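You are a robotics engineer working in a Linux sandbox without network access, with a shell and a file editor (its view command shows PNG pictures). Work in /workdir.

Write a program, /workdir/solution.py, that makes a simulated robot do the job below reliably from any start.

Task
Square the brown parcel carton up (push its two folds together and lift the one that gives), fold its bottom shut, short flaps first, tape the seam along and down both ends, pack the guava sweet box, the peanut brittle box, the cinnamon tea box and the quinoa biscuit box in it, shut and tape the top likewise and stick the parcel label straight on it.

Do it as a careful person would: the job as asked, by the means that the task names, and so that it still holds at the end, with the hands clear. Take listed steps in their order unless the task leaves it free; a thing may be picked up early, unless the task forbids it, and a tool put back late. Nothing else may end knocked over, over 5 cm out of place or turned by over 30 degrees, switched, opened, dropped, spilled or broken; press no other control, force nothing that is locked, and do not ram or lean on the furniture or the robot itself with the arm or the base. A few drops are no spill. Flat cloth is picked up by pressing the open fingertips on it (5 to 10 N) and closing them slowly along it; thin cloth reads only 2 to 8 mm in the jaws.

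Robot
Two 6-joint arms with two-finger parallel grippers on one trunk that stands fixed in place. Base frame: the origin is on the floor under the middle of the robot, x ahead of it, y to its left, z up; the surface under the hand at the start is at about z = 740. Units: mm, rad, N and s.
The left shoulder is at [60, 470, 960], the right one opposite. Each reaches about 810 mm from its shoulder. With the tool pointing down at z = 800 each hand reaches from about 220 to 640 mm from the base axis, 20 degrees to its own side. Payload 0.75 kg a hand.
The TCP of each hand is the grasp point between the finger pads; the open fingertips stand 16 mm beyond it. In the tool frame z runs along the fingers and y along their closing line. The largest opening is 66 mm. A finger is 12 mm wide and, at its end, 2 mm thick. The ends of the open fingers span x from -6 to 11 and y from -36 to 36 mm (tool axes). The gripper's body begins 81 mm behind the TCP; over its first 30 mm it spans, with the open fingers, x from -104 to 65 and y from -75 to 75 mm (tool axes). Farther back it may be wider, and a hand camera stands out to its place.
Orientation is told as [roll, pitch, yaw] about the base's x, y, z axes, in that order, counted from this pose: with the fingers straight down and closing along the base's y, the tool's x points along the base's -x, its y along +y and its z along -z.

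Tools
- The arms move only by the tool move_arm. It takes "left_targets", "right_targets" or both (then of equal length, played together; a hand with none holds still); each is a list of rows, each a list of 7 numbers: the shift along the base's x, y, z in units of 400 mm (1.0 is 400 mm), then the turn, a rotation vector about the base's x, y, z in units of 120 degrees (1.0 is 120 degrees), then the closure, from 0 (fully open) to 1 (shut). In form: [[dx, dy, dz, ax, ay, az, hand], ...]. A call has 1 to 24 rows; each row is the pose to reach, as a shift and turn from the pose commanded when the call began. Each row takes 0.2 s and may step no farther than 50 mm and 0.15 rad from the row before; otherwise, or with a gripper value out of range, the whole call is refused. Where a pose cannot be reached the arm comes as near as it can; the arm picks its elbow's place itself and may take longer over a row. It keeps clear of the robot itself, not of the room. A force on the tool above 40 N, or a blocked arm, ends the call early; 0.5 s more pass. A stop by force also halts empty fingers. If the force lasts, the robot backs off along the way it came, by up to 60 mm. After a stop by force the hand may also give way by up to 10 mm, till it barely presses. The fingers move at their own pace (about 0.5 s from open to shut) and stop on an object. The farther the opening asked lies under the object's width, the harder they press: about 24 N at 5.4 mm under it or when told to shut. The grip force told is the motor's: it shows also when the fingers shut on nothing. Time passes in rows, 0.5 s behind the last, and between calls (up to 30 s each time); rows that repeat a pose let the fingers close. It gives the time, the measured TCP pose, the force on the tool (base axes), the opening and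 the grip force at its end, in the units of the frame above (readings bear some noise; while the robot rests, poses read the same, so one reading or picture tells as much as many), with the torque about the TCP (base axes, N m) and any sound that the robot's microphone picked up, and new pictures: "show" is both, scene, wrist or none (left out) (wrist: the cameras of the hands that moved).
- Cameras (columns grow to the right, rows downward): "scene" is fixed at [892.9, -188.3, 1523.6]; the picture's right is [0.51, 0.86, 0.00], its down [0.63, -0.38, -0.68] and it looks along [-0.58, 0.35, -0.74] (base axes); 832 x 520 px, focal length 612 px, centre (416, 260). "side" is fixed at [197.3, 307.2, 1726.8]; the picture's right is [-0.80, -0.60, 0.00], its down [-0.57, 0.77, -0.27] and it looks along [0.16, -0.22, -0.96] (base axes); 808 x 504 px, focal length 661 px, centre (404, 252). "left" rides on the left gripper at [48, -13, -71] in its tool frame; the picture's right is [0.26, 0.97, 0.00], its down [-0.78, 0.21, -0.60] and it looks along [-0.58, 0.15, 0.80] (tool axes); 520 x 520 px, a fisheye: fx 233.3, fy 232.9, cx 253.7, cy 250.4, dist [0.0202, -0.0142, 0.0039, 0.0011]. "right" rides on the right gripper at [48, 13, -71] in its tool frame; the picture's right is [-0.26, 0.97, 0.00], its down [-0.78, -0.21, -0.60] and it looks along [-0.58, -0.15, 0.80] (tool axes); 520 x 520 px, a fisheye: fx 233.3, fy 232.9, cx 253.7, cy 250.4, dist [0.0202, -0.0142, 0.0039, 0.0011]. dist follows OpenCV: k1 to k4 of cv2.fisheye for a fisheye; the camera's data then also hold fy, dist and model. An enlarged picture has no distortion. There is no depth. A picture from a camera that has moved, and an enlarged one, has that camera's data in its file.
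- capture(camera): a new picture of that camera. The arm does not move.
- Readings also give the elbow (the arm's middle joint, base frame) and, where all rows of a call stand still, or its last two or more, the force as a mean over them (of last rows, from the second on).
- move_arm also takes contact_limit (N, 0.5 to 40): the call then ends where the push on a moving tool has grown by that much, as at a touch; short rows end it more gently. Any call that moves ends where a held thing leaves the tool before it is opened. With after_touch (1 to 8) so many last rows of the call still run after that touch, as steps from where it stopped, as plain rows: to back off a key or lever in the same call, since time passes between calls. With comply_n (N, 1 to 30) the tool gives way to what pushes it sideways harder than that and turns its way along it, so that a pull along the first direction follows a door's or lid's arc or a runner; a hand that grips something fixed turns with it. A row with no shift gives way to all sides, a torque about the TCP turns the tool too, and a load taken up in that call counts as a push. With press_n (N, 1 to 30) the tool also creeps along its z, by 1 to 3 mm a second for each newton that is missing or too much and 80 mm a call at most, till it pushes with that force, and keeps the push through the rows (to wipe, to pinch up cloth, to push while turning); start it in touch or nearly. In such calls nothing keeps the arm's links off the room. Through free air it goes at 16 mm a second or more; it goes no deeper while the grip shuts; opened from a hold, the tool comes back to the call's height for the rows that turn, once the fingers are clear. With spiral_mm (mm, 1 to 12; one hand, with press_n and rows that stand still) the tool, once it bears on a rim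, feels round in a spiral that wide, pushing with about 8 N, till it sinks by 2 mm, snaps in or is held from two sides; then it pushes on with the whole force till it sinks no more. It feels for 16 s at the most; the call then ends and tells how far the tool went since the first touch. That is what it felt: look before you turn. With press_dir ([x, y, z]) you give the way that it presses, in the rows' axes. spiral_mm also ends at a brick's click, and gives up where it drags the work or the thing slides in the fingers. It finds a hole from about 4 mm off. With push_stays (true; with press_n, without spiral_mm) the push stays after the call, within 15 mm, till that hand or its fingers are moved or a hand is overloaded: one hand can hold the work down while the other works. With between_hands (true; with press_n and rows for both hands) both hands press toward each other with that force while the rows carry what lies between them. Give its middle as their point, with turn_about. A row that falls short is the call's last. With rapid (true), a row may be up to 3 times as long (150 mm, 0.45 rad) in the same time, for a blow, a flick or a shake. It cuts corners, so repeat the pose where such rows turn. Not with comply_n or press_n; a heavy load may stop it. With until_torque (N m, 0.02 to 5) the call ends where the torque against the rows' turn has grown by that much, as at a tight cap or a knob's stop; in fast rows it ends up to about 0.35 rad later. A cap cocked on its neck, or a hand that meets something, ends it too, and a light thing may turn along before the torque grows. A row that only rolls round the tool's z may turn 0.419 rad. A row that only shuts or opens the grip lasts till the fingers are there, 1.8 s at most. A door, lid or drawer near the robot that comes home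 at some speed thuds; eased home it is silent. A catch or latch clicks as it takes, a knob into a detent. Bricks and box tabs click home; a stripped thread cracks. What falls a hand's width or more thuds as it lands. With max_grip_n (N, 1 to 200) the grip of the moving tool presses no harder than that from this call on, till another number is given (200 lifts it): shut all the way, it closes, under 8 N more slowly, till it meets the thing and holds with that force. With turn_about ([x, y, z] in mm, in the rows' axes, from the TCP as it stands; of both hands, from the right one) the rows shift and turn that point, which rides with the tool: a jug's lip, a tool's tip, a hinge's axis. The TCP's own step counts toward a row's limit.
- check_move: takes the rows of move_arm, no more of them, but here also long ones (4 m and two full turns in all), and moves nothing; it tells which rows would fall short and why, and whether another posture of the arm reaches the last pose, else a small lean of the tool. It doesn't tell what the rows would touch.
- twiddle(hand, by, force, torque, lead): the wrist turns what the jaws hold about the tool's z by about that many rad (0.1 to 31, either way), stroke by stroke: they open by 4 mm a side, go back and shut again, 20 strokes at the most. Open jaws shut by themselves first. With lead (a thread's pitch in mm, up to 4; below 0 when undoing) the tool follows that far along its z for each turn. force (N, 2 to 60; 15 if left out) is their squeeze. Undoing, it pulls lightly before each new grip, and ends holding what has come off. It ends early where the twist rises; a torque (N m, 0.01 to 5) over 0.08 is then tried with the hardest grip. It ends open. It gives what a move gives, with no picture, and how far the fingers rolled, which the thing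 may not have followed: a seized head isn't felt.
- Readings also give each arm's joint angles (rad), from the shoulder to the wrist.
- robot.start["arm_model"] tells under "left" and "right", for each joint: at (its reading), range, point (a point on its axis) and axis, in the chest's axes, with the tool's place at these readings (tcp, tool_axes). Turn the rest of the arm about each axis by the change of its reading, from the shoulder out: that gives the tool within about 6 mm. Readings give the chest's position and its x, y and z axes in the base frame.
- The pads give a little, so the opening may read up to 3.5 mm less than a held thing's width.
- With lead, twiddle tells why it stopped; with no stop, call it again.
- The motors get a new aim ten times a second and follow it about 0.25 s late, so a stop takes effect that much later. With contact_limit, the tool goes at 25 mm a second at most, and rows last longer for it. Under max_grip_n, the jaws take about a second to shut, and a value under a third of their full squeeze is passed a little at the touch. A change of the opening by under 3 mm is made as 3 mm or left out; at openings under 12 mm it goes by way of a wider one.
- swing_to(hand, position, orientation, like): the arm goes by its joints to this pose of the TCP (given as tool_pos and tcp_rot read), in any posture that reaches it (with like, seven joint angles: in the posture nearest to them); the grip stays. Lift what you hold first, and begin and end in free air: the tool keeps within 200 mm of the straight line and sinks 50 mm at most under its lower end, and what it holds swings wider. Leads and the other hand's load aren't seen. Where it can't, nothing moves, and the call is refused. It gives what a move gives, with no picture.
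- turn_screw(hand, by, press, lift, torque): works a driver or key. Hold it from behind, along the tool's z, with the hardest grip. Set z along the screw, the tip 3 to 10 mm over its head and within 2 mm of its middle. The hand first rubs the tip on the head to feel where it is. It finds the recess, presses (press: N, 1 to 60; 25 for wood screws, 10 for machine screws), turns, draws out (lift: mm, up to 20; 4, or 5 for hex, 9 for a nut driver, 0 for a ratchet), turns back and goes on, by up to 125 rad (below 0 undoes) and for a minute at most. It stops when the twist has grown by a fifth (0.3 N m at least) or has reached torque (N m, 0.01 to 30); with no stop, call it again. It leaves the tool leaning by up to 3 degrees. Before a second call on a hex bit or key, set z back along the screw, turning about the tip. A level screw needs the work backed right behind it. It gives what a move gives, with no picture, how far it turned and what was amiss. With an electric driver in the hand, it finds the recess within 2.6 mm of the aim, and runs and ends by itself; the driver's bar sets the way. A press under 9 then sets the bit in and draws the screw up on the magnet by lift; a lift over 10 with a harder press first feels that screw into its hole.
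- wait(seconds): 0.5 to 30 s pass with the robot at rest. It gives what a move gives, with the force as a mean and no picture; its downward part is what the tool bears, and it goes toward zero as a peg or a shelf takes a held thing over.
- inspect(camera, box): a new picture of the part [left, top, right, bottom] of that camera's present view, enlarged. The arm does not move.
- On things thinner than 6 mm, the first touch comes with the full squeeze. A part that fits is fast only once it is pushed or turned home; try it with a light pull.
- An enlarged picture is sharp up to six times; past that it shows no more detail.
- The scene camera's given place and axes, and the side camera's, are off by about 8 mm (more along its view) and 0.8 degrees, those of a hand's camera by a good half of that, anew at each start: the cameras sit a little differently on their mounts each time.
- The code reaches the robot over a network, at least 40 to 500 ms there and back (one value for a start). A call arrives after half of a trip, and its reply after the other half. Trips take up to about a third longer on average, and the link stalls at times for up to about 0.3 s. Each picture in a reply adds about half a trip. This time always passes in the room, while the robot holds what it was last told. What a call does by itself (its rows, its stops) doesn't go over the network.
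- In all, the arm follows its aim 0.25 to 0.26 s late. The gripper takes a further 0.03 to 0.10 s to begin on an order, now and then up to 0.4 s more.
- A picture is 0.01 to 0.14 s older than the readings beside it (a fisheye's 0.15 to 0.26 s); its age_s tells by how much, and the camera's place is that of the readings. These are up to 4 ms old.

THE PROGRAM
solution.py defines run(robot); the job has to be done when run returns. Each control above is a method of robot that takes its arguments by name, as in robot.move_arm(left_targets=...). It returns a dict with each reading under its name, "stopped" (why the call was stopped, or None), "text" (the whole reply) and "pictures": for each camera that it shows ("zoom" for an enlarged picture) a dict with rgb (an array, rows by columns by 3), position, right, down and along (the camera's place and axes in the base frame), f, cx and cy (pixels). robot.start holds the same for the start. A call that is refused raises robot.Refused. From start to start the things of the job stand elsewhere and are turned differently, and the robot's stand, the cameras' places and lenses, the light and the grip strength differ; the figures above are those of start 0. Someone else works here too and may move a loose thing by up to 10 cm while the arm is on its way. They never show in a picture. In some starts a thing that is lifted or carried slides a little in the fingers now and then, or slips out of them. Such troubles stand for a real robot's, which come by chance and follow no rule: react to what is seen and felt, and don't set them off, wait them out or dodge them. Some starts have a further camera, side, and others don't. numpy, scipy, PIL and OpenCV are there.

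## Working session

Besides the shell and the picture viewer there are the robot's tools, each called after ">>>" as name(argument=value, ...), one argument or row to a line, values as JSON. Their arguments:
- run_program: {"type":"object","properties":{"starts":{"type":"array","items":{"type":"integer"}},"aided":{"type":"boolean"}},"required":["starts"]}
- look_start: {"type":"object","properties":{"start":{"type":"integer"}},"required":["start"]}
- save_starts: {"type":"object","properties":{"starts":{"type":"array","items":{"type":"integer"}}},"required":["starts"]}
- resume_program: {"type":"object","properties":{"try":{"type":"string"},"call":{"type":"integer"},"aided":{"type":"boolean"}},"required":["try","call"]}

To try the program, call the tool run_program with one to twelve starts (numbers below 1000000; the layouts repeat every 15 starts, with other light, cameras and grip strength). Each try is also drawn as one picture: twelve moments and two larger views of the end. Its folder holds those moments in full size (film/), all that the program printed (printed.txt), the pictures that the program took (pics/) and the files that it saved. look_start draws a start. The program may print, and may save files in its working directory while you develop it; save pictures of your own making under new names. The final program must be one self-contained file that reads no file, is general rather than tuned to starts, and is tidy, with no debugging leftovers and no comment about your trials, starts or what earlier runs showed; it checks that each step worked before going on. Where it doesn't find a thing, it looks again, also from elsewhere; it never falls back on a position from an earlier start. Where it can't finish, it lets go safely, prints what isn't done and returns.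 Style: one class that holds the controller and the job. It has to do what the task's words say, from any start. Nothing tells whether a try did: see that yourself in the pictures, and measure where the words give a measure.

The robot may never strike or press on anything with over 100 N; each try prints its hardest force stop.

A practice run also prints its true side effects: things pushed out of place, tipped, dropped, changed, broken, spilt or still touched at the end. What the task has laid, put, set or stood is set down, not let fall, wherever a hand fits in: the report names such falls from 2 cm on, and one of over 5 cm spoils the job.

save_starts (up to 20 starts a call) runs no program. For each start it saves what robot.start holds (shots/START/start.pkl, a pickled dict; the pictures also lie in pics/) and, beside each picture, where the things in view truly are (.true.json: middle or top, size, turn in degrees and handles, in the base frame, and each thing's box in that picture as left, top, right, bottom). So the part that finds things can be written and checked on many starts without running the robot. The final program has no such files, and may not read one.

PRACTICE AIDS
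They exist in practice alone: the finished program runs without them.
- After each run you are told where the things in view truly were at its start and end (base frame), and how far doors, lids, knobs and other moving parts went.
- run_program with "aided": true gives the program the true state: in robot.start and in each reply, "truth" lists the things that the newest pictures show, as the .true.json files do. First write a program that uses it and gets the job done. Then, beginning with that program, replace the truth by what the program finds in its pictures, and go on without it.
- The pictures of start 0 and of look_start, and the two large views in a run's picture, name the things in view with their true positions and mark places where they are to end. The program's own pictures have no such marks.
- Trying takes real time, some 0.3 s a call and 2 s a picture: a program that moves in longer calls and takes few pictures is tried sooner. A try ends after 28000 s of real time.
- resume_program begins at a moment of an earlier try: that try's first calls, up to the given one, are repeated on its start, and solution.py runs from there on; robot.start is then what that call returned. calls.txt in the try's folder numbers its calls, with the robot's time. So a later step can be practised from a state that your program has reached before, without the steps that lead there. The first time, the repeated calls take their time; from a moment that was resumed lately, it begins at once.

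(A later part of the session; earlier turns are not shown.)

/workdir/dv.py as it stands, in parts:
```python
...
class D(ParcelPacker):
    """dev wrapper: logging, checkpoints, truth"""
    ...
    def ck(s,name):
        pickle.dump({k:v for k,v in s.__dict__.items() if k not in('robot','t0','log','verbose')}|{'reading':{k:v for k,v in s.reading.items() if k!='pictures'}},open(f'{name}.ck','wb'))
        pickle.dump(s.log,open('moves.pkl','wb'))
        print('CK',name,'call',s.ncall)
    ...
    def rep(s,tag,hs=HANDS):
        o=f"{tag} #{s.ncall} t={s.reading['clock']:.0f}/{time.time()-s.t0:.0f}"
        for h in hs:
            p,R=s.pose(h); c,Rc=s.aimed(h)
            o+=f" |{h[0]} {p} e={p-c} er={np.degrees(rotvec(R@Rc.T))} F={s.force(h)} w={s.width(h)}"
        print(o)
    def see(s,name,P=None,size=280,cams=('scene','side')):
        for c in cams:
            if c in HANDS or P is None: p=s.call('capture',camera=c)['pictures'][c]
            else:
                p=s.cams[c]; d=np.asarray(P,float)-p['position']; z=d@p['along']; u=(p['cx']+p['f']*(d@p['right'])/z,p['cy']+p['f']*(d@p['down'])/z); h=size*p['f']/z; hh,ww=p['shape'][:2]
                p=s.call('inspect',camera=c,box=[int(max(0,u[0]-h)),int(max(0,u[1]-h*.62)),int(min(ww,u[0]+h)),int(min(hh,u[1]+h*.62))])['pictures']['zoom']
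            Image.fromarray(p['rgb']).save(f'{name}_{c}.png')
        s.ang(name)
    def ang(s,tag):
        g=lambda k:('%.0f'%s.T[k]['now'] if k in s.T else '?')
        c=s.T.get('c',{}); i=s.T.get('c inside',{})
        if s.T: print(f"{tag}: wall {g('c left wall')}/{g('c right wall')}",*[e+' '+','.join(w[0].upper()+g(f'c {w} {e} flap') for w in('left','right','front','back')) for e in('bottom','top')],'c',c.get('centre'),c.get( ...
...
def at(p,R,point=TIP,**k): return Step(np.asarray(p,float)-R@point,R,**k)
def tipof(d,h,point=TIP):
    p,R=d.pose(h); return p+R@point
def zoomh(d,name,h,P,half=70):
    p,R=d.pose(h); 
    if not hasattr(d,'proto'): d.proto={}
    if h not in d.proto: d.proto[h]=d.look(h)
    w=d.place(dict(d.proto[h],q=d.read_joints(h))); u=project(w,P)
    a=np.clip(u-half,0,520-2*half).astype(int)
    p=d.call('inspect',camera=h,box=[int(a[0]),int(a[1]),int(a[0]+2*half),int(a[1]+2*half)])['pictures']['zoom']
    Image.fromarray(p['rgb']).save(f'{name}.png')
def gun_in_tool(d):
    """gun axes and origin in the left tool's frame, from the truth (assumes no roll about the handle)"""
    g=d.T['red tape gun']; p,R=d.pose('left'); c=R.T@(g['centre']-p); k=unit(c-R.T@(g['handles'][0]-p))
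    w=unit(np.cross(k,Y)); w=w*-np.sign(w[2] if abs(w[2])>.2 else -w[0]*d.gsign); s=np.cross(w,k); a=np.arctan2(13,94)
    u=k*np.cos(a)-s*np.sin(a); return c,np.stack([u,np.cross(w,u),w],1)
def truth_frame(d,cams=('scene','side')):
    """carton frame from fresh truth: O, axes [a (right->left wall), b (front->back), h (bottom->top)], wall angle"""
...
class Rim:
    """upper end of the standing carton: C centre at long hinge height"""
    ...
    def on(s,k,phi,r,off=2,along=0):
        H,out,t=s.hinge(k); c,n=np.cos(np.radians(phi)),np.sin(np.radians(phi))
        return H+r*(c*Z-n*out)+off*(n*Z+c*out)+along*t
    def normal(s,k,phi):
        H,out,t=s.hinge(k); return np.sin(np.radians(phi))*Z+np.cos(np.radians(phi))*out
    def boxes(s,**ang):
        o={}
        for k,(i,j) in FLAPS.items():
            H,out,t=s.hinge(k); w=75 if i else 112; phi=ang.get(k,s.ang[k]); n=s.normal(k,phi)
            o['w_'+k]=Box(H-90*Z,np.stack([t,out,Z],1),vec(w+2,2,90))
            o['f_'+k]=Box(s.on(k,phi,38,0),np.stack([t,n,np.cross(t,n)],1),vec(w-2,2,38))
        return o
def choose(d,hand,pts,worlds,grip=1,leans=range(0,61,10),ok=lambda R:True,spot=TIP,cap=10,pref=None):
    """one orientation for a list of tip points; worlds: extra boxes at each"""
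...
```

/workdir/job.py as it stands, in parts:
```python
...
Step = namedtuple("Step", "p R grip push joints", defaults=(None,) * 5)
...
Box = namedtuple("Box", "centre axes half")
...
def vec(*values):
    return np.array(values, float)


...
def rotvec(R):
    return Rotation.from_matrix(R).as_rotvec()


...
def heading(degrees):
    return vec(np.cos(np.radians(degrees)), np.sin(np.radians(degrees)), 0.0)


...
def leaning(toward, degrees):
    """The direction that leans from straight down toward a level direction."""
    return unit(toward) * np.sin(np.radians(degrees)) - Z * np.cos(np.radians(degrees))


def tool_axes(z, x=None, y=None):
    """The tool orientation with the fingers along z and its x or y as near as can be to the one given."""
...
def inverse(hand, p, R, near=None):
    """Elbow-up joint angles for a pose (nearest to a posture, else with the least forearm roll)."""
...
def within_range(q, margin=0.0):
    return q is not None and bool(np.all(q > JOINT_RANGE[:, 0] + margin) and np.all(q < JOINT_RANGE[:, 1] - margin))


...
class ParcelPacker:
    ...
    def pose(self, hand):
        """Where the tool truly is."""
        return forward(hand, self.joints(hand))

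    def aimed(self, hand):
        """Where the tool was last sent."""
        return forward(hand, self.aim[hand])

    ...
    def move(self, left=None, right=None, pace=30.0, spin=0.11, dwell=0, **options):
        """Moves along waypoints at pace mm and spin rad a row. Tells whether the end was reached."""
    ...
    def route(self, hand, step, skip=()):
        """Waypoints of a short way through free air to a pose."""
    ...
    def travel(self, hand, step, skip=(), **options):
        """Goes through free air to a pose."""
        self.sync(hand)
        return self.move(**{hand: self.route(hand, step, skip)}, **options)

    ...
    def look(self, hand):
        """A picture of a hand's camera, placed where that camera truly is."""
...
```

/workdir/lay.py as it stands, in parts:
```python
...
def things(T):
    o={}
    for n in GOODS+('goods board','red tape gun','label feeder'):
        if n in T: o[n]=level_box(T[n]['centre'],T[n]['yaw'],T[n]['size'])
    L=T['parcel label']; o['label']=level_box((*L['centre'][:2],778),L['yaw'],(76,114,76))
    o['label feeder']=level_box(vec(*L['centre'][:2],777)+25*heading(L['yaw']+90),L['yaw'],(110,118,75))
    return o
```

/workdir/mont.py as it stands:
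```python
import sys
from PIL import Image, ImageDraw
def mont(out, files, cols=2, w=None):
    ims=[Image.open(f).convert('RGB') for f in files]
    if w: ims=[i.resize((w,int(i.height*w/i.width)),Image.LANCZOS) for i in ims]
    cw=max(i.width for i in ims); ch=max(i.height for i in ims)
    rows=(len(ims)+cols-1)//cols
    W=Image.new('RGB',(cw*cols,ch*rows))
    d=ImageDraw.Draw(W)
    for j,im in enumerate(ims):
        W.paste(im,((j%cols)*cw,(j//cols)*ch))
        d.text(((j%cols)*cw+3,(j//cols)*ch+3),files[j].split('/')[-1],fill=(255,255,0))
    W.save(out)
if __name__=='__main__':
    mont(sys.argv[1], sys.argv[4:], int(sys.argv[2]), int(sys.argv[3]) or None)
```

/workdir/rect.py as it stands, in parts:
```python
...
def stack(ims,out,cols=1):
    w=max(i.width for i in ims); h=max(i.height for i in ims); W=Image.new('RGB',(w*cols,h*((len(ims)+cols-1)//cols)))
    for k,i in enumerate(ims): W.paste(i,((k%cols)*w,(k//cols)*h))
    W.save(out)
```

>>> resume_program(
  try="023_start11",
  call=129,
  aided=true,
)

```text
start 11: the program ran to its end; ended at 236 s after 41 calls; force stops 0; side effects: none; picture: runs/027_start11/film.png
truly, at the start (base frame, mm): brown parcel carton middle [372.0, 294.0, 742.0], turned -88.0 degrees; guava sweet box middle [328.0, -54.0, 768.0], turned -89.0 degrees; brown parcel carton inside top [328.0, 292.0, 818.0], turned -88.0 degrees; peanut brittle box middle [331.0, -166.0, 766.0], turned -89.0 degrees; cinnamon tea box middle [414.0, -52.0, 769.0], turned -89.0 degrees; quinoa biscuit box middle [417.0, -164.0, 767.0], turned -89.0 degrees; parcel label middle [533.0, -31.0, 815.0], turned -110.0 degrees; brown parcel carton left top flap middle [456.0, 332.0, 748.0], turned to 0.0 degrees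 (shut 90.0, open 0.0); brown parcel carton left wall middle [371.0, 329.0, 748.0], turned to 2.0 degrees (shut 90.0, open 0.0); brown parcel carton front top flap middle [461.0, 297.0, 742.0], turned to 0.0 degrees (shut 90.0, open 0.0); goods board middle [373.0, -109.0, 744.0], turned -89.0 degrees; brown parcel carton left bottom flap middle [286.0, 326.0, 748.0], turned to 0.0 degrees (shut 90.0, open 0.0); brown parcel carton back bottom flap middle [289.0, 141.0, 751.0], turned to 0.0 degrees (shut 90.0, open 0.0); brown parcel carton front bottom flap middle [283.0, 291.0, 742.0], turned to 0.0 degrees (shut 90.0, open 0.0); brown parcel carton back wall middle [378.0, 144.0, 751.0], turned to 178.0 degrees (shut 90.0, open 0.0); brown parcel carton back top flap middle [466.0, 147.0, 751.0], turned to 0.0 degrees (shut 90.0, open 0.0)
truly, at the end (base frame, mm): brown parcel carton middle [355.0, 197.0, 866.0], turned -87.0 degrees; guava sweet box middle [328.0, -54.0, 768.0], turned -89.0 degrees; brown parcel carton inside top [432.0, 201.0, 911.0], turned -87.0 degrees; peanut brittle box middle [331.0, -166.0, 766.0], turned -89.0 degrees; cinnamon tea box middle [414.0, -52.0, 769.0], turned -89.0 degrees; quinoa biscuit box middle [417.0, -164.0, 767.0], turned -89.0 degrees; parcel label middle [533.0, -31.0, 815.0], turned -110.0 degrees; brown parcel carton back bottom flap middle [513.0, 205.0, 955.0], turned to -6.3 degrees (shut 90.0, open 0.0); brown parcel carton front bottom flap middle [385.0, 199.0, 940.0], turned to 52.4 degrees (shut 90.0, open 0.0); brown parcel carton right bottom flap middle [436.0, 127.0, 915.0], turned to 86.8 degrees (shut 90.0, open 0.0); brown parcel carton left bottom flap middle [427.0, 274.0, 915.0], turned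 to 87.5 degrees (shut 90.0, open 0.0); brown parcel carton back wall middle [509.0, 204.0, 866.0], turned to 90.5 degrees (shut 90.0, open 0.0); brown parcel carton right wall middle [438.0, 89.0, 866.0], turned to 89.5 degrees (shut 90.0, open 0.0); brown parcel carton left wall middle [426.0, 312.0, 866.0], turned to 89.5 degrees (shut 90.0, open 0.0); brown parcel carton back top flap middle [509.0, 204.0, 778.0], turned to -0.0 degrees (shut 90.0, open 0.0); brown parcel carton right top flap middle [438.0, 89.0, 782.0], turned to -0.0 degrees (shut 90.0, open 0.0)
truly, parts that move: brown parcel carton left top flap turns from 90 (shut) to 0 (open) degrees: 0 at the start, 0 to 0 on the way, 0 at the end; brown parcel carton left wall turns from 90 (shut) to 0 (open) degrees: 2 at the start, 2 to 89.5 on the way, 89.5 at the end; brown parcel carton front top flap turns from 90 (shut) to 0 (open) degrees: 0 at the start, 0 to 1.3 on the way, 0.2 at the end; brown parcel carton left bottom flap turns from 90 (shut) to 0 (open) degrees: 0 at the start, 0 to 95 on the way, 87.5 at the end; brown parcel carton back bottom flap turns from 90 (shut) to 0 (open) degrees: 0 at the start, -19.8 to 0 on the way, -6.3 at the end; brown parcel carton front bottom flap turns from 90 (shut) to 0 (open) degrees: 0 at the start, -1.4 to 90.5 on the way, 52.4 at the end; brown parcel carton back wall turns from 90 (shut) to 0 (open) degrees: 178 at the start, 90.5 to 178 on the way, 90.5 at the end; brown parcel carton back top flap turns from 90 (shut) to 0 (open) degrees: 0 at the start, 0 to 2.2 on the way, -0 at the end
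 204.0, 911.0] -86.0
   frame [430.5 202.5 866.4] a 94.0 h [   0.    0. -100.] wall 88.4 n 10 res 1.8
CK near call 154
   choose left [  8.8  12.7  20.  240.  300. ]
f0 #156 t=219/50 |l [ 513.9  194.4 1001.1] e=[-1.8 -0.9  6.7] er=[-0.4 -0.4  0. ] F=[ 9.5 -2.5  7.1] w=0.0 |r [397.3 132.6 936.2] e=[-1.8  2.2  2.6] er=[ 0.5 -0.4  0.5] F=[ 1.8  5.4 17.7] w=0.0
f10 #157 t=221/51 |l [496.4 185.3 988. ] e=[-8.6 -9.2 -5. ] er=[ 0.4  1.2 -1.4] F=[10.4 -5.8  1.7] w=0.0 |r [398.2 132.8 936.3] e=[-1.   2.4  2.6] er=[ 0.4 -0.4  0.6] F=[-4.9 -2.5 14.7] w=0.0
f20 #158 t=222/52 |l [485.1 185.2 982.3] e=[-9.9 -8.6 -7.5] er=[ 0.4  1.3 -1.3] F=[10.4 -4.5  1.7] w=0.0 |r [398.4 132.8 936.3] e=[-0.8  2.4  2.6] er=[ 0.5 -0.4  0.5] F=[-3.8 -0.5 14.1] w=0.0
f20: wall 88/88 bottom L90,R90,F90,B-6 top L0,R-0,F0,B1 c [355.0, 199.0, 866.0] -86.0 90 in [431.0, 204.0, 911.0] -86.0
f30 #160 t=224/55 |l [478.6 187.1 976.2] e=[-7.7 -6.2 -7.9] er=[ 0.7  1.2 -1.3] F=[10.2 -4.   1.2] w=0.0 |r [398.6 132.6 936.4] e=[-0.6  2.2  2.7] er=[ 0.5 -0.3  0.4] F=[-2.   2.3 15.2] w=0.0
f45 #161 t=226/57 |l [470.3 189.6 965.9] e=[-5.  -2.9 -8.3] er=[ 0.8  1.3 -1. ] F=[ 9.9 -4.3  1. ] w=0.0 |r [398.6 132.6 936.4] e=[-0.6  2.2  2.7] er=[ 0.5 -0.3  0.3] F=[-0.7  5.1 16.3] w=0.0
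f45: wall 89/89 bottom L90,R90,F90,B-6 top L0,R-0,F0,B1 c [355.0, 199.0, 866.0] -86.0 90 in [432.0, 204.0, 911.0] -86.0
f60 #163 t=228/60 |l [464.2 191.8 954. ] e=[-3.3 -0.1 -8. ] er=[ 0.9  1.  -0.6] F=[ 8.8 -4.6  0.6] w=0.0 |r [398.6 132.7 936.2] e=[-0.6  2.3  2.6] er=[ 0.5 -0.6  0.3] F=[ 1.7  4.6 15.9] w=0.0
f75 #164 t=229/61 |l [461.9 192.2 944.7] e=[-1.4  0.6 -4. ] er=[ 0.6  0.2 -0.5] F=[ 8.6 -3.7  2.2] w=0.0 |r [398.5 132.6 936.3] e=[-0.7  2.3  2.6] er=[ 0.7 -0.2  0.4] F=[ 1.   3.7 17.9] w=0.0
f90 #165 t=231/63 |l [467.6 192.1 942.7] e=[4.9 0.5 7.3] er=[-0.3 -2.  -0.8] F=[ 5.5 -2.7 19.3] w=0.0 |r [398.2 133.  936. ] e=[-1.   2.6  2.4] er=[ 0.7 -0.2  0.3] F=[ 1.7  4.4 17.7] w=0.0
f90: wall 89/89 bottom L90,R90,F90,B-10 top L0,R-0,F0,B1 c [355.0, 199.0, 866.0] -86.0 90 in [431.0, 204.0, 911.0] -86.0
CK far call 166
rel #167 t=234/67 |l [ 491.1  193.9 1006.6] e=[-0.4  0.2 -3.6] er=[ 0.6  0.4 -0.1] F=[-10.    3.7  -2.5] w=0.0 |r [ 374.9  128.6 1003.4] e=[ 1.2 -1.7 -5.1] er=[-0.6  0.1 -0.1] F=[ 2.6  6.2 -1.7] w=0.0
rel: wall 90/90 bottom L88,R87,F52,B-6 top L0,R-0,F0,B-0 c [355.0, 197.0, 866.0] -87.0 90 in [432.0, 201.0, 911.0] -87.0
   frame [432.  200.5 866.2] a 93.1 h [   0.1   -0.1 -100. ] wall 89.5 n 10 res 1.3
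CK rel call 170
```

```bash
cd /workdir/runs/027_start11 && cut -c1-210 printed.txt | head -18
```

```text
   frame [428.7 200.  866.2] a 92.7 h [  -0.    -0.1 -100. ] wall 87.9 n 10 res 1.8
   choose right [ 7.8 13.8 40.  60.  90. ]
wedge #134 t=186/7 |l [476.1 202.4 925.8] e=[ 0.2  0.2 -1.2] er=[ 0.  -0.1  0. ] F=[-0.3 -0.2  5.6] w=60.5 |r [ 366.2  -53.7 1039.2] e=[-0.7 -1.5  1.1] er=[ 0.2 -0.2 -0.3] F=[0.5 1.1 0.5] w=0.0
wedge: wall 88/88 bottom L91,R87,F-1,B-1 top L0,R-0,F0,B2 c [354.0, 199.0, 867.0] -87.0 90 in [431.0, 203.0, 911.0] -87.0
n0 #138 t=196/17 |l [475.2 202.5 921.9] e=[-0.7  0.3 -5.1] er=[0.4 0.3 0.1] F=[ 2.6 -1.1  3.3] w=60.5 |r [346.6 126.8 986.9] e=[ 0.3 -1.1 -5.7] er=[-0.6  0.1  0.2] F=[-6.  -9.3 -1.3] w=0.0
n10 #139 t=197/19 |l [475.9 204.3 921.4] e=[-0.   2.1 -5.6] er=[0.3 0.4 1. ] F=[2.8 2.1 1.1] w=60.5 |r [356.8 127.3 986.5] e=[-0.1 -1.1 -4.8] er=[-0.6  0.2 -0. ] F=[-10.  -11.1   0.6] w=0.0
n20 #140 t=198/21 |l [475.9 204.4 921.3] e=[-0.   2.2 -5.7] er=[0.3 0.6 1. ] F=[3.8 0.7 1.6] w=60.5 |r [363.5 129.  983.8] e=[-3.4  0.1 -4.3] er=[-0.4 -0.1  0.2] F=[-11.2  -9.    2.8] w=0.0
n30 #141 t=200/23 |l [475.9 204.5 921.2] e=[-0.   2.3 -5.8] er=[0.3 0.6 1. ] F=[4.3 1.8 1. ] w=60.5 |r [371.1 131.3 979.1] e=[-4.5  2.1 -3.3] er=[-0.3  0.2  0.3] F=[-8.4 -4.6  3.9] w=0.0
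n30: wall 88/88 bottom L94,R91,F30,B-1 top L0,R-0,F0,B1 c [354.0, 199.0, 866.0] -86.0 90 in [430.0, 205.0, 911.0] -86.0
n45 #143 t=202/26 |l [476.1 204.8 920.5] e=[ 0.2  2.6 -6.5] er=[0.3 0.6 1. ] F=[3.4 1.5 1.8] w=60.5 |r [382.9 132.5 970.6] e=[-3.7  2.7 -1.8] er=[0.  0.  0.6] F=[-7.4 -8.7  4. ] w=0.0
n60 #144 t=204/28 |l [476.1 204.8 920.4] e=[ 0.2  2.6 -6.6] er=[0.3 0.6 1. ] F=[0.  2.5 0.6] w=60.5 |r [390.9 133.1 960.7] e=[-3.5  2.9  0.4] er=[ 0.3 -0.1  0.5] F=[-5.4 -6.1  6.2] w=0.0
n60: wall 88/88 bottom L95,R91,F61,B-1 top L0,R-0,F0,B1 c [354.0, 199.0, 866.0] -86.0 90 in [431.0, 205.0, 911.0] -86.0
n75 #146 t=206/32 |l [475.9 204.4 920.3] e=[-0.   2.2 -6.7] er=[0.4 0.6 0.6] F=[-2.   0.9  1.4] w=60.5 |r [395.9 132.9 947.1] e=[-2.7  2.6  0. ] er=[ 0.3 -0.2  0.2] F=[0.7 1.  8.5] w=0.0
n90 #147 t=207/33 |l [476.  204.6 920.3] e=[ 0.1  2.4 -6.7] er=[0.5 0.6 0.3] F=[-0.8  0.9  1.3] w=60.5 |r [397.5 133.  936.3] e=[-1.7  2.6  2.6] er=[ 0.6 -0.2  0.4] F=[ 0.2  3.  14.2] w=0.0
n90: wall 88/88 bottom L95,R92,F90,B-1 top L0,R-0,F0,B1 c [354.0, 199.0, 866.0] -86.0 90 in [431.0, 205.0, 911.0] -86.0
out #151 t=213/41 |l [ 464.2  202.4 1041. ] e=[-0.3  0.7 -1.3] er=[0.3 0.2 0.1] F=[ 0.  -0.4 -3.7] w=46.5 |r [397.3 132.8 936.2] e=[-1.9  2.4  2.6] er=[ 0.4 -0.5  0.5] F=[ 2.8  6.  17.3] w=0.0
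out: wall 88/88 bottom L90,R90,F90,B-1 top L0,R-0,F1,B1 c [354.0, 199.0, 866.0] -86.0 90 in [430.0, 204.0, 911.0] -86.0
   frame [430.5 202.5 866.4] a 94.0 h [   0.    0. -100.] wall 88.4 n 10 res 1.8
```

```bash
cd /workdir
cat runs/016_start11/solution.py; grep -n "" runs/017_start11/printed.txt | head -4 | cut -c1-200
cat > solution.py <<'E'
import sys; sys.path.insert(0,'/workdir')
from dv import *
def show(d,k,P,pic=True):
    d.rep(k)
    if pic: d.see(k,P,200,cams=['scene'])
def run(robot):
    d=D(robot,ck='027_start11/near')
    O,F,th=truth_frame(d); r=Rim(O,F); r.ang.update(left=90,right=90,near=90)
    arc=((0,62),(10,61),(20,60),(30,58),(45,56),(60,54),(75,52),(90,50)); al=62; RR=d.aimed('right')[1]
    al2=-15
    RL=choose(d,'left',[r.on('far',p,x,4,al2) for p,x in arc[::2]+arc[-1:]],[r.boxes(far=p) for p,x in arc[::2]+arc[-1:]],ok=lambda R:R[:,2]@r.b<-.3 and R[:,2]@r.a<-.1)
    d.move([at(r.on('far',0,115,-20,al2),RL,grip=1),at(r.on('far',0,110,16,al2),RL),at(r.on('far',0,62,14,al2),RL)])
    for (p,x),f in zip(arc,(2,6,7,6,5,4,3,3)):
        n=r.normal('far',p)
        d.move(at(r.on('far',p,x,3,al2),RL,push=-f*n-1*Z),Step(push=f*n*vec(1,1,0)*.7-10*Z),pace=6,dwell=1); show(d,f'f{p}',r.C,p in(20,45,90))
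    d.ck('far')
    d.move(*([at(r.on(k,50,52,4,a),R_,push=0*Z),at(r.on(k,45,70,40,a),R_)] for k,a,R_ in(('far',al2,RL),('near',al,RR))),pace=10,dwell=2); show(d,'rel',r.C)
    O,F,th=truth_frame(d); r=Rim(O,F); r.ang.update(left=90,right=90,near=50,far=50)
    for k in r.boxes(): d.things.pop(k,0)
    d.things['carton']=Box(O-12*F[:,2]*-1*0,F,vec(116,80,127))
    d.move(Step(d.aimed('left')[0]+vec(0,40,50)),Step(d.aimed('right')[0]+vec(-10,-50,30)))
    g=d.T['red tape gun']; u=heading(g['yaw']); v=np.cross(Z,u); G=vec(*g['centre']); P=G-50*u-13*v
    R=tool_axes(leaning(u,42),x=u)
    d.travel('left',Step(P+80*Z,R,grip=0.2)); d.move(Step(P,R),pace=12,dwell=2); show(d,'gun',P)
    d.move(Step(grip=1),dwell=4); d.move(Step(P+60*Z,R,push=3.5*Z),pace=10,dwell=2); show(d,'lift',P)
    d.gsign=1; c,Gt=gun_in_tool(d); print(c,Gt*100); d.r=r.__dict__
    d.ck('gun')
E
```

```text
import sys; sys.path.insert(0,'/workdir')
from dv import *
def run(robot):
    d=D(robot,ck='015_start11/up')
    c,G=gun_in_tool(d); roller=c+G@vec(135,-44.5,0); print(G*100,roller)
    def R_of(lean):
        u=-Z*np.cos(np.radians(lean))-Y*np.sin(np.radians(lean)); w=-X
        return np.stack([u,np.cross(w,u),w],1)@G.T
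    def gun(k):
        d.see(k,tipof(d,'left',roller),150,cams=['side','scene']); c2,G2=gun_in_tool(d); p,R=d.pose('left')
        print('   turned',np.degrees(rotvec(G.T@G2)),'roller',p+R@(c2+G2@vec(135,-44.5,0))); d.rep(k); d.ang(k)
        zoomh(d,k+'_r','right',tipof(d,'left',roller),90)
    RR=tool_axes(leaning(Y,45),x=Z)
    d.move(at(vec(400,170,830),R_of(0),roller,joints=True),at(vec(320,50,800),RR,joints=True,grip=0.3),pace=15,spin=0.07,dwell=2)
    d.move(right=at(vec(320,60,756),RR),pace=10); d.move(right=at(vec(320,60,755),RR,push=-8*Z),pace=10,dwell=2)
    gun('a')
    d.move(at(vec(400,170,775),R_of(0),roller),pace=10,dwell=2); gun('b')
    d.move(at(vec(400,170,765),R_of(0),roller,push=-5*Z),pace=4,dwell=2); gun('c'); d.ck('down')
    d.move(at(vec(400,200,765),R_of(0),roller),pace=6,dwell=2); gun('d')
    d.move(at(vec(400,260,765),R_of(0),roller),pace=6,dwell=2); gun('e')
    d.move(at(vec(400,300,800),R_of(0),roller,push=0*Z),pace=6,dwell=2); gun('f')
    d.ck('end')
1:[[  65.    -0.5   76. ]
2: [  -0.8 -100.    -0. ]
3: [  76.    -0.6  -65. ]] [134.2  28.4 149.1]
4:0a: wall 2/2 bottom L0,R0,F0,B0 top L0,R0,F-0,B0 c [373.0, 294.0, 746.0] -88.0 2 in [328.0, 290.0, 822.0] -88.0
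```

>>> resume_program(
  try="027_start11",
  call=154,
  aided=true,
)

```text
start 11: the program ran to its end; ended at 261 s after 28 calls; force stops 0; side effects: parcel gun is still touched; picture: runs/028_start11/film.png
truly, at the start (base frame, mm): brown parcel carton middle [372.0, 294.0, 742.0], turned -88.0 degrees; guava sweet box middle [328.0, -54.0, 768.0], turned -89.0 degrees; brown parcel carton inside top [328.0, 292.0, 818.0], turned -88.0 degrees; peanut brittle box middle [331.0, -166.0, 766.0], turned -89.0 degrees; cinnamon tea box middle [414.0, -52.0, 769.0], turned -89.0 degrees; quinoa biscuit box middle [417.0, -164.0, 767.0], turned -89.0 degrees; parcel label middle [533.0, -31.0, 815.0], turned -110.0 degrees; brown parcel carton left top flap middle [456.0, 332.0, 748.0], turned to 0.0 degrees (shut 90.0, open 0.0); brown parcel carton left wall middle [371.0, 329.0, 748.0], turned to 2.0 degrees (shut 90.0, open 0.0); brown parcel carton front top flap middle [461.0, 297.0, 742.0], turned to 0.0 degrees (shut 90.0, open 0.0); goods board middle [373.0, -109.0, 744.0], turned -89.0 degrees; brown parcel carton left bottom flap middle [286.0, 326.0, 748.0], turned to 0.0 degrees (shut 90.0, open 0.0); brown parcel carton back bottom flap middle [289.0, 141.0, 751.0], turned to 0.0 degrees (shut 90.0, open 0.0); brown parcel carton front bottom flap middle [283.0, 291.0, 742.0], turned to 0.0 degrees (shut 90.0, open 0.0); brown parcel carton back wall middle [378.0, 144.0, 751.0], turned to 178.0 degrees (shut 90.0, open 0.0); brown parcel carton back top flap middle [466.0, 147.0, 751.0], turned to 0.0 degrees (shut 90.0, open 0.0)
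truly, at the end (base frame, mm): brown parcel carton middle [358.0, 201.0, 866.0], turned -88.0 degrees; guava sweet box middle [328.0, -54.0, 768.0], turned -89.0 degrees; brown parcel carton inside top [435.0, 204.0, 911.0], turned -88.0 degrees; peanut brittle box middle [331.0, -166.0, 766.0], turned -89.0 degrees; cinnamon tea box middle [414.0, -52.0, 769.0], turned -89.0 degrees; quinoa biscuit box middle [417.0, -164.0, 767.0], turned -89.0 degrees; parcel label middle [533.0, -31.0, 815.0], turned -110.0 degrees; red tape gun middle [457.0, 608.0, 816.0], turned -13.0 degrees; brown parcel carton right bottom flap middle [438.0, 130.0, 915.0], turned to 87.0 degrees (shut 90.0, open 0.0); brown parcel carton front bottom flap middle [388.0, 202.0, 940.0], turned to 52.4 degrees (shut 90.0, open 0.0); brown parcel carton right wall middle [439.0, 92.0, 866.0], turned to 89.7 degrees (shut 90.0, open 0.0); brown parcel carton back bottom flap middle [483.0, 205.0, 943.0], turned to 47.9 degrees (shut 90.0, open 0.0); brown parcel carton left bottom flap middle [432.0, 277.0, 915.0], turned to 87.3 degrees (shut 90.0, open 0.0); brown parcel carton back wall middle [511.0, 206.0, 866.0], turned to 90.3 degrees (shut 90.0, open 0.0); brown parcel carton right top flap middle [439.0, 92.0, 782.0], turned to -0.0 degrees (shut 90.0, open 0.0); brown parcel carton front top flap middle [358.0, 201.0, 778.0], turned to 0.5 degrees (shut 90.0, open 0.0)
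truly, parts that move: brown parcel carton left top flap turns from 90 (shut) to 0 (open) degrees: 0 at the start, 0 to 0 on the way, 0 at the end; brown parcel carton left wall turns from 90 (shut) to 0 (open) degrees: 2 at the start, 2 to 89.7 on the way, 89.7 at the end; brown parcel carton front top flap turns from 90 (shut) to 0 (open) degrees: 0 at the start, 0 to 2.2 on the way, 0.5 at the end; brown parcel carton left bottom flap turns from 90 (shut) to 0 (open) degrees: 0 at the start, 0 to 95 on the way, 87.3 at the end; brown parcel carton back bottom flap turns from 90 (shut) to 0 (open) degrees: 0 at the start, -1.4 to 90.3 on the way, 47.9 at the end; brown parcel carton front bottom flap turns from 90 (shut) to 0 (open) degrees: 0 at the start, -1.4 to 90.5 on the way, 52.4 at the end; brown parcel carton back wall turns from 90 (shut) to 0 (open) degrees: 178 at the start, 90.3 to 178 on the way, 90.3 at the end; brown parcel carton back top flap turns from 90 (shut) to 0 (open) degrees: 0 at the start, 0 to 2.2 on the way, 1.4 at the end
 -0.2  0.7] F=[-4.   0.1 18.9] w=0.0
f20: wall 88/88 bottom L90,R90,F90,B20 top L0,R-0,F2,B1 c [353.0, 199.0, 866.0] -86.0 90 in [429.0, 204.0, 911.0] -86.0
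f30 #163 t=228/19 |l [486.9 196.6 982.5] e=[-0.6 -0.9  0. ] er=[ 0.2 -0.3 -0.3] F=[14.7 -3.7  4.7] w=0.0 |r [396.6 132.8 936.3] e=[-2.6  2.4  2.6] er=[ 0.4 -0.3  0.6] F=[-1.9  3.7 19. ] w=0.0
f45 #164 t=229/21 |l [476.2 195.9 975.2] e=[-0.2 -0.8  2.7] er=[ 0.1 -0.7 -0.4] F=[11.2 -3.2  6.5] w=0.0 |r [396.1 132.8 936.3] e=[-3.   2.4  2.6] er=[ 0.3 -0.2  0.3] F=[-4.3 -2.2 15.8] w=0.0
f45: wall 88/88 bottom L90,R90,F90,B44 top L0,R-0,F2,B1 c [352.0, 199.0, 866.0] -86.0 90 in [429.0, 204.0, 911.0] -86.0
f60 #166 t=231/25 |l [467.6 195.4 964.5] e=[-1.  -0.7  4.1] er=[ 0.1 -0.7 -0.4] F=[ 7.4 -1.6  7. ] w=0.0 |r [396.7 132.8 936.2] e=[-2.5  2.4  2.5] er=[ 0.5 -0.1  0.2] F=[-0.3  2.7 18.3] w=0.0
f75 #167 t=233/27 |l [463.4 195.1 952.1] e=[-1.1 -0.8  4.9] er=[-0.  -0.3 -0.1] F=[ 4.1 -0.7  7.5] w=0.0 |r [397.1 132.8 936.2] e=[-2.1  2.4  2.5] er=[ 0.4 -0.2  0.4] F=[ 0.6  3.6 18. ] w=0.0
f90 #168 t=234/29 |l [463.  194.7 938.1] e=[-0.9 -1.2  4.3] er=[-0.2  0.3  0.1] F=[ 0.3  2.4 17.4] w=0.0 |r [397.8 132.9 936.2] e=[-1.3  2.5  2.5] er=[ 0.4 -0.5  0.5] F=[ 2.3  4.9 14.4] w=0.0
f90: wall 88/88 bottom L90,R90,F90,B90 top L0,R-0,F2,B1 c [354.0, 199.0, 866.0] -86.0 90 in [431.0, 204.0, 911.0] -86.0
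CK far call 169
rel #170 t=238/33 |l [ 493.   197.7 1004.8] e=[ 0.4 -0.2 -3.7] er=[ 0.8  0.3 -0.4] F=[-8.5  3.1 -2. ] w=0.0 |r [ 374.2  129.2 1002.6] e=[ 0.5 -1.1 -5.9] er=[-0.6 -0.1  0.1] F=[ 1.   1.1 -3.2] w=0.0
rel: wall 90/90 bottom L87,R87,F52,B48 top L0,R-0,F2,B1 c [358.0, 201.0, 866.0] -88.0 90 in [435.0, 204.0, 911.0] -88.0
   frame [434.5 203.5 866.2] a 92.3 h [  -0.    -0.1 -100. ] wall 89.7 n 10 res 1.8
gun #178 t=256/47 |l [407.6 601.3 769.1] e=[1.3 0.9 0.1] er=[ 0.1 -0.1 -0.2] F=[-2.9 -2.4  2.9] w=52.6 |r [ 363.2   79.1 1035.3] e=[-0.5 -1.2 -3.3] er=[0. 0. 0.] F=[ 1.6  3.7 -0.1] w=0.0
gun: wall 90/90 bottom L87,R87,F52,B48 top L0,R-0,F0,B1 c [358.0, 201.0, 866.0] -88.0 90 in [435.0, 204.0, 911.0] -88.0
lift #181 t=260/53 |l [404.8 601.7 825.2] e=[-1.6  1.2 -3.8] er=[-0.1  0.7  0.4] F=[ 1.5  1.6 -8.4] w=21.8 |r [ 363.1   79.  1036.3] e=[-0.6 -1.3 -2.3] er=[ 0.1 -0.1 -0. ] F=[ 1.6  4.  -0.2] w=0.0
lift: wall 90/90 bottom L87,R87,F52,B48 top L0,R-0,F0,B1 c [358.0, 201.0, 866.0] -88.0 90 in [435.0, 204.0, 911.0] -88.0
[ 31.  -18.5  39.4] [[ 59.2  -3.2  80.5]
 [ -5.4 -99.9  -0. ]
 [ 80.4  -4.3 -59.3]]
CK gun call 182
```

```bash
cd /workdir
cat >> dv.py <<'E'
ROLLER=vec(135,-44.5,0)
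def gunR(G,m,beta):
    u=-Z*np.cos(np.radians(beta))-m*np.sin(np.radians(beta)); w=np.cross(Z,m)
    return np.stack([u,np.cross(w,u),w],1)@G.T
E
cat > solution.py <<'E'
import sys; sys.path.insert(0,'/workdir')
from dv import *
def run(robot):
    d=D(robot,ck='028_start11/gun'); O,F,th=truth_frame(d); r=Rim(O,F); r.ang.update(left=90,right=90,near=50,far=50)
    c,G=gun_in_tool(d); roller=c+G@ROLLER; m=r.a; top=r.C+2*Z
    def gun(k,size=130):
        d.see(k,tipof(d,'left',roller),size,cams=['scene']); c2,G2=gun_in_tool(d); p,R=d.pose('left')
        print('   turned',np.degrees(rotvec(G.T@G2)),'roller',(p+R@(c2+G2@ROLLER)-top)@np.stack([r.a,r.b,Z],1)); d.rep(k)
    RR=tool_axes(leaning(r.a,48),x=Z); H=top-88*r.a
    print(inverse('right',H+40*Z,RR),inverse('right',H+40*Z,tool_axes(leaning(r.a,48),x=-Z)))
    if not within_range(inverse('right',H+40*Z,RR),.1): RR=tool_axes(leaning(r.a,48),x=-Z)
    d.travel('right',at(H+95*Z-20*r.a,RR,grip=0.05))
    d.move(right=[at(H+50*Z,RR),at(H+35*Z,RR,push=-2*Z),at(H+18*Z,RR,grip=.2,push=-4*Z),at(H,RR,grip=.3,push=-10*Z)],pace=6,dwell=2); d.see('hold',top,200,['scene']); d.rep('hold')
    W=3.5*Z
    p=top+30*m+12*Z
    d.move(Step(d.aimed('left')[0]+150*Z))
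    d.move(at(p+60*m+60*Z,gunR(G,m,20),roller,joints=True),pace=15,spin=.07); d.move(at(p+20*Z,gunR(G,m,20),roller),pace=12,dwell=2); gun('above')
    c,G=gun_in_tool(d); roller=c+G@ROLLER; d.gun=c,G
    d.move(at(p,gunR(G,m,20),roller,push=W-7*Z),pace=4,dwell=3); gun('down'); d.ck('down')
    d.move(at(p+40*m,gunR(G,m,30),roller),pace=5,dwell=2); gun('mid')
    E=top+114*m
    d.move(at(E+12*Z-3*m,gunR(G,m,50),roller),pace=5,dwell=2); gun('edge'); d.ck('edge')
    st=[]
    for g in (30,60,90):
        n=Z*np.cos(np.radians(g))+m*np.sin(np.radians(g)); st.append(at(E+12*n,gunR(G,m,60),roller,push=W-5*n))
    d.move(st,pace=4,dwell=1); d.move(at(E+12*m-45*Z,gunR(G,m,60),roller),pace=5,dwell=2); gun('wall'); d.ck('wall')
E
```

```text
(no output)
```

>>> resume_program(
  try="028_start11",
  call=182,
  aided=true,
)

```text
start 11: the program ran to its end; ended at 312 s after 21 calls; force stops 0; side effects: parcel back bottom is still touched; parcel front bottom is still touched; parcel gun is still touched; picture: runs/029_start11/film.png
truly, at the start (base frame, mm): brown parcel carton middle [372.0, 294.0, 742.0], turned -88.0 degrees; guava sweet box middle [328.0, -54.0, 768.0], turned -89.0 degrees; brown parcel carton inside top [328.0, 292.0, 818.0], turned -88.0 degrees; peanut brittle box middle [331.0, -166.0, 766.0], turned -89.0 degrees; cinnamon tea box middle [414.0, -52.0, 769.0], turned -89.0 degrees; quinoa biscuit box middle [417.0, -164.0, 767.0], turned -89.0 degrees; parcel label middle [533.0, -31.0, 815.0], turned -110.0 degrees; brown parcel carton left top flap middle [456.0, 332.0, 748.0], turned to 0.0 degrees (shut 90.0, open 0.0); brown parcel carton left wall middle [371.0, 329.0, 748.0], turned to 2.0 degrees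 (shut 90.0, open 0.0); brown parcel carton front top flap middle [461.0, 297.0, 742.0], turned to 0.0 degrees (shut 90.0, open 0.0); goods board middle [373.0, -109.0, 744.0], turned -89.0 degrees; brown parcel carton left bottom flap middle [286.0, 326.0, 748.0], turned to 0.0 degrees (shut 90.0, open 0.0); brown parcel carton back bottom flap middle [289.0, 141.0, 751.0], turned to 0.0 degrees (shut 90.0, open 0.0); brown parcel carton front bottom flap middle [283.0, 291.0, 742.0], turned to 0.0 degrees (shut 90.0, open 0.0); brown parcel carton back wall middle [378.0, 144.0, 751.0], turned to 178.0 degrees (shut 90.0, open 0.0); brown parcel carton back top flap middle [466.0, 147.0, 751.0], turned to 0.0 degrees (shut 90.0, open 0.0)
truly, at the end (base frame, mm): brown parcel carton middle [356.0, 200.0, 866.0], turned -88.0 degrees; guava sweet box middle [328.0, -54.0, 768.0], turned -89.0 degrees; brown parcel carton inside top [433.0, 203.0, 911.0], turned -88.0 degrees; peanut brittle box middle [331.0, -166.0, 766.0], turned -89.0 degrees; cinnamon tea box middle [414.0, -52.0, 769.0], turned -89.0 degrees; quinoa biscuit box middle [417.0, -164.0, 767.0], turned -89.0 degrees; parcel label middle [533.0, -31.0, 815.0], turned -110.0 degrees; brown parcel carton right bottom flap middle [436.0, 130.0, 913.0], turned to 90.0 degrees (shut 90.0, open 0.0); brown parcel carton right wall middle [437.0, 91.0, 866.0], turned to 89.7 degrees (shut 90.0, open 0.0); red tape gun middle [430.0, 418.0, 1008.0], turned -92.0 degrees; brown parcel carton back bottom flap middle [471.0, 205.0, 917.0], turned to 90.3 degrees (shut 90.0, open 0.0); brown parcel carton front bottom flap middle [394.0, 202.0, 917.0], turned to 90.3 degrees (shut 90.0, open 0.0); brown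 parcel carton back wall middle [509.0, 206.0, 866.0], turned to 90.3 degrees (shut 90.0, open 0.0); brown parcel carton right top flap middle [437.0, 91.0, 781.0], turned to -0.0 degrees (shut 90.0, open 0.0); brown parcel carton left bottom flap middle [430.0, 277.0, 913.0], turned to 90.0 degrees (shut 90.0, open 0.0); brown parcel carton back top flap middle [510.0, 206.0, 778.0], turned to -0.1 degrees (shut 90.0, open 0.0)
truly, parts that move: brown parcel carton left top flap turns from 90 (shut) to 0 (open) degrees: 0 at the start, 0 to 0 on the way, 0 at the end; brown parcel carton left wall turns from 90 (shut) to 0 (open) degrees: 2 at the start, 2 to 89.7 on the way, 89.7 at the end; brown parcel carton front top flap turns from 90 (shut) to 0 (open) degrees: 0 at the start, 0 to 2.2 on the way, 0.5 at the end; brown parcel carton left bottom flap turns from 90 (shut) to 0 (open) degrees: 0 at the start, 0 to 90 on the way, 90 at the end; brown parcel carton back bottom flap turns from 90 (shut) to 0 (open) degrees: 0 at the start, -1.4 to 90.3 on the way, 90.3 at the end; brown parcel carton front bottom flap turns from 90 (shut) to 0 (open) degrees: 0 at the start, 0 to 90.3 on the way, 90.3 at the end; brown parcel carton back wall turns from 90 (shut) to 0 (open) degrees: 178 at the start, 90.3 to 178 on the way, 90.3 at the end; brown parcel carton back top flap turns from 90 (shut) to 0 (open) degrees: 0 at the start, -0.1 to 1.4 on the way, -0.1 at the end
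   frame [434.6 203.6 866.3] a 92.2 h [   0.   -0. -100.] wall 89.7 n 9 res 1.7
[0.9 1.  0.5 0.6 1.  2.2] [ 0.9  1.   0.5  0.6  1.  -0.9]
hold: wall 90/90 bottom L90,R90,F90,B90 top L0,R-0,F0,B1 c [358.0, 200.0, 866.0] -88.0 90 in [435.0, 204.0, 911.0] -88.0
hold #188 t=275/17 |l [405.3 602.3 827.1] e=[-1.1  1.8 -1.9] er=[0.2 0.6 0.4] F=[ 1.   1.5 -6.3] w=21.8 |r [439.4 102.9 931.6] e=[0.9 1.1 4.3] er=[ 0.8 -0.3 -0.1] F=[-0.2  0.2 17.4] w=46.2
above: wall 90/90 bottom L90,R90,F90,B90 top L0,R-0,F0,B1 c [358.0, 200.0, 866.0] -88.0 90 in [435.0, 204.0, 911.0] -88.0
   turned [-0.  -0.4 -0.3] roller [34.6  0.1 28.1]
above #193 t=290/40 |l [ 434.2  270.7 1134.2] e=[ 0.8  0.2 -1.5] er=[ 0.8 -0.  -0.2] F=[ 0.2  0.5 -2.1] w=21.8 |r [438.9 102.9 931.6] e=[0.4 1.2 4.3] er=[ 0.7 -0.3 -0.1] F=[-0.2 -1.6 17.6] w=46.2
  sound 194 heard: rip
down: wall 90/90 bottom L90,R90,F90,B90 top L0,R-0,F0,B1 c [358.0, 200.0, 866.0] -88.0 90 in [435.0, 204.0, 911.0] -88.0
   turned [-0.  -0.2  0.3] roller [31.2  2.1 20.2]
down #195 t=293/44 |l [ 432.7  271.4 1125.2] e=[-0.2  2.   7.7] er=[-0.  -1.1 -0.1] F=[ 1.7 -1.4 10.4] w=21.8 |r [438.9 102.9 931.5] e=[0.4 1.1 4.2] er=[ 0.7 -0.3 -0.1] F=[-1.1  0.  17.6] w=46.2
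CK down call 195
  sound 196 heard: rip
mid: wall 90/90 bottom L90,R90,F90,B90 top L0,R-0,F0,B1 c [357.0, 200.0, 866.0] -88.0 90 in [434.0, 204.0, 911.0] -88.0
   turned [0.  0.2 2. ] roller [57.5 -0.9 22.3]
mid #197 t=297/52 |l [ 428.4  338.3 1113.3] e=[-1.8 -2.9  4.8] er=[-1.8  0.1  1.2] F=[ 2.4 -3.2  6.1] w=21.8 |r [438.8 103.  931.5] e=[0.2 1.3 4.2] er=[ 0.7 -0.3  0.1] F=[-0.3 -0.7 18.3] w=46.2
  sound 198 heard: rip
  sound 199 heard: rip
edge: wall 90/90 bottom L90,R90,F90,B90 top L0,R-0,F0,B1 c [357.0, 200.0, 866.0] -88.0 90 in [434.0, 204.0, 911.0] -88.0
   turned [-0.  -0.2  6. ] roller [94.8 -5.1 25.1]
edge #200 t=304/61 |l [ 425.4  437.  1071.1] e=[-1.  -1.8 -3.5] er=[-1.5  1.8  0.8] F=[ 0.5 -0.4  4.2] w=22.7 |r [438.7 103.  931.5] e=[0.1 1.3 4.2] er=[ 0.7 -0.3  0.1] F=[ 0.2 -0.4 16.2] w=46.2
CK edge call 200
wall: wall 90/90 bottom L90,R90,F90,B90 top L0,R-0,F0,B-0 c [356.0, 200.0, 866.0] -88.0 90 in [433.0, 203.0, 911.0] -88.0
   turned [-0.4 -2.5 13.4] roller [89.5 -1.1 21.6]
wall #203 t=312/72 |l [ 429.1  470.3 1003.6] e=[ 4.3 -6.6  9.8] er=[-6.4  3.3  2.9] F=[2.1 1.8 9.3] w=28.6 |r [438.6 103.  931.5] e=[0.  1.3 4.2] er=[ 0.7 -0.3  0.1] F=[-0.3  0.  18. ] w=46.2
CK wall call 203
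```

```bash
cd /workdir/runs/029_start11 && cut -c1-210 printed.txt | head -10;  python3 ../../mont.py ../../v/a.png 2 620 hold_scene.png above_scene.png down_scene.png mid_scene.png edge_scene.png wall_scene.png
```

```text
   frame [434.6 203.6 866.3] a 92.2 h [   0.   -0. -100.] wall 89.7 n 9 res 1.7
[0.9 1.  0.5 0.6 1.  2.2] [ 0.9  1.   0.5  0.6  1.  -0.9]
hold: wall 90/90 bottom L90,R90,F90,B90 top L0,R-0,F0,B1 c [358.0, 200.0, 866.0] -88.0 90 in [435.0, 204.0, 911.0] -88.0
hold #188 t=275/17 |l [405.3 602.3 827.1] e=[-1.1  1.8 -1.9] er=[0.2 0.6 0.4] F=[ 1.   1.5 -6.3] w=21.8 |r [439.4 102.9 931.6] e=[0.9 1.1 4.3] er=[ 0.8 -0.3 -0.1] F=[-0.2  0.2 17.4] w=46.2
above: wall 90/90 bottom L90,R90,F90,B90 top L0,R-0,F0,B1 c [358.0, 200.0, 866.0] -88.0 90 in [435.0, 204.0, 911.0] -88.0
   turned [-0.  -0.4 -0.3] roller [34.6  0.1 28.1]
above #193 t=290/40 |l [ 434.2  270.7 1134.2] e=[ 0.8  0.2 -1.5] er=[ 0.8 -0.  -0.2] F=[ 0.2  0.5 -2.1] w=21.8 |r [438.9 102.9 931.6] e=[0.4 1.2 4.3] er=[ 0.7 -0.3 -0.1] F=[-0.2 -1.6 17.6] w=46.2
  sound 194 heard: rip
down: wall 90/90 bottom L90,R90,F90,B90 top L0,R-0,F0,B1 c [358.0, 200.0, 866.0] -88.0 90 in [435.0, 204.0, 911.0] -88.0
   turned [-0.  -0.2  0.3] roller [31.2  2.1 20.2]
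```

View /workdir/v/a.png

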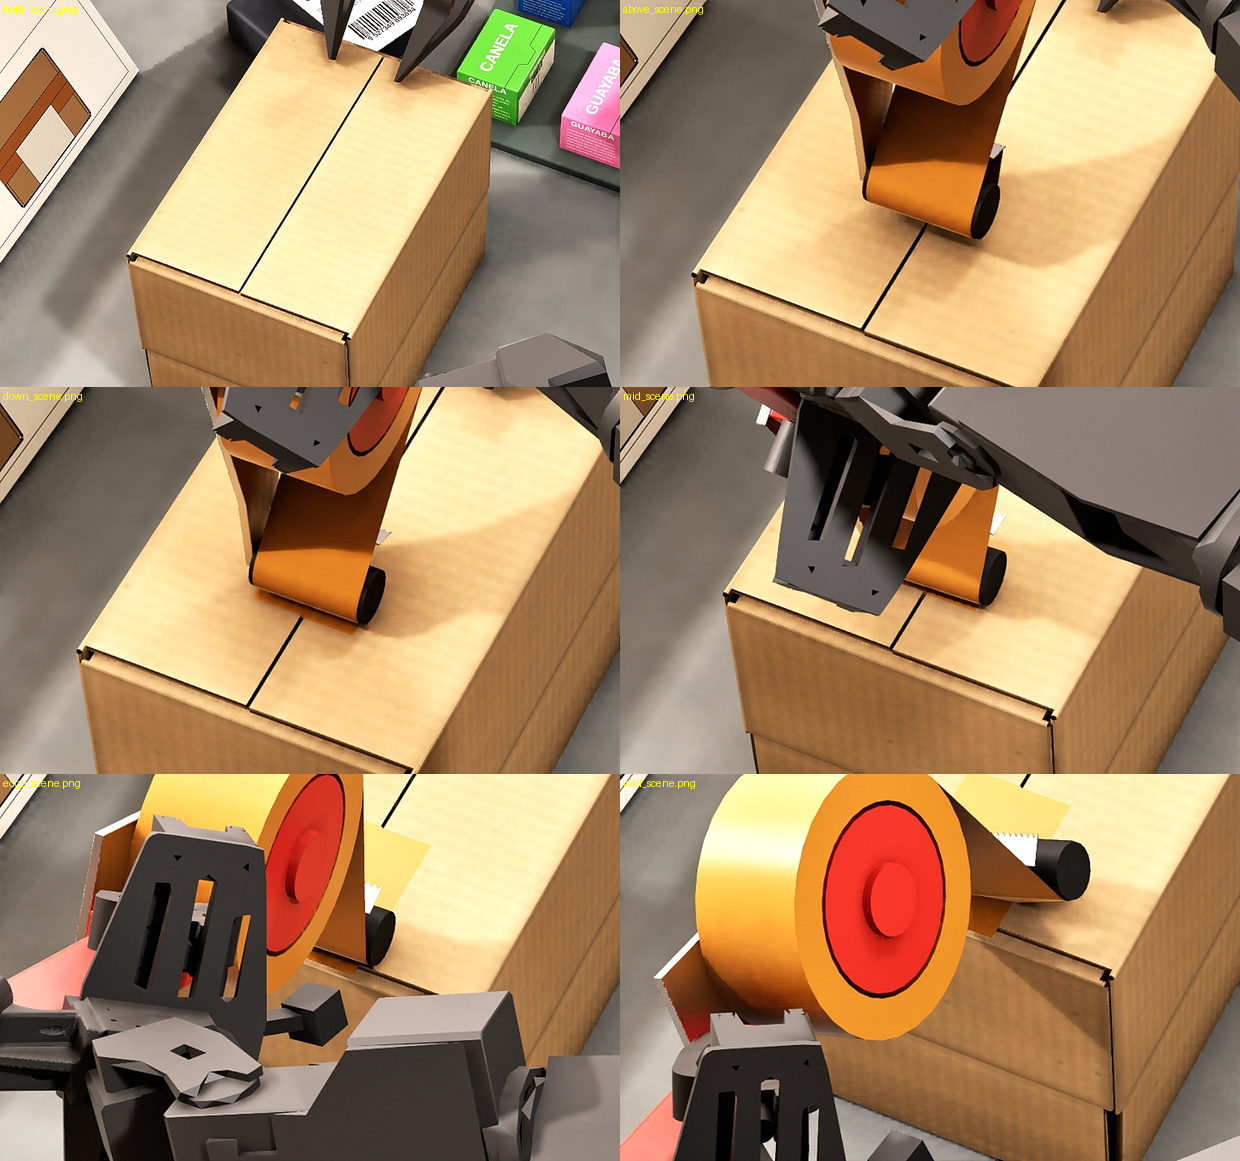

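```bash
cd /workdir
cat > solution.py <<'E'
import sys; sys.path.insert(0,'/workdir')
from dv import *
def run(robot):
    d=D(robot,ck='029_start11/down'); c,G=d.gun; roller=c+G@ROLLER
    v=d.look('left'); pickle.dump((v,c,G,d.T),open('view.pkl','wb')); Image.fromarray(v['rgb']).save('l.png')
    zoomh(d,'zl','left',tipof(d,'left',roller),70); v=d.look('right'); Image.fromarray(v['rgb']).save('r.png'); pickle.dump(v,open('viewr.pkl','wb'))
    zoomh(d,'zr','right',tipof(d,'left',roller),70)
    d.see('s',tipof(d,'left',roller),100,['side'])
E
```

```text
(no output)
```

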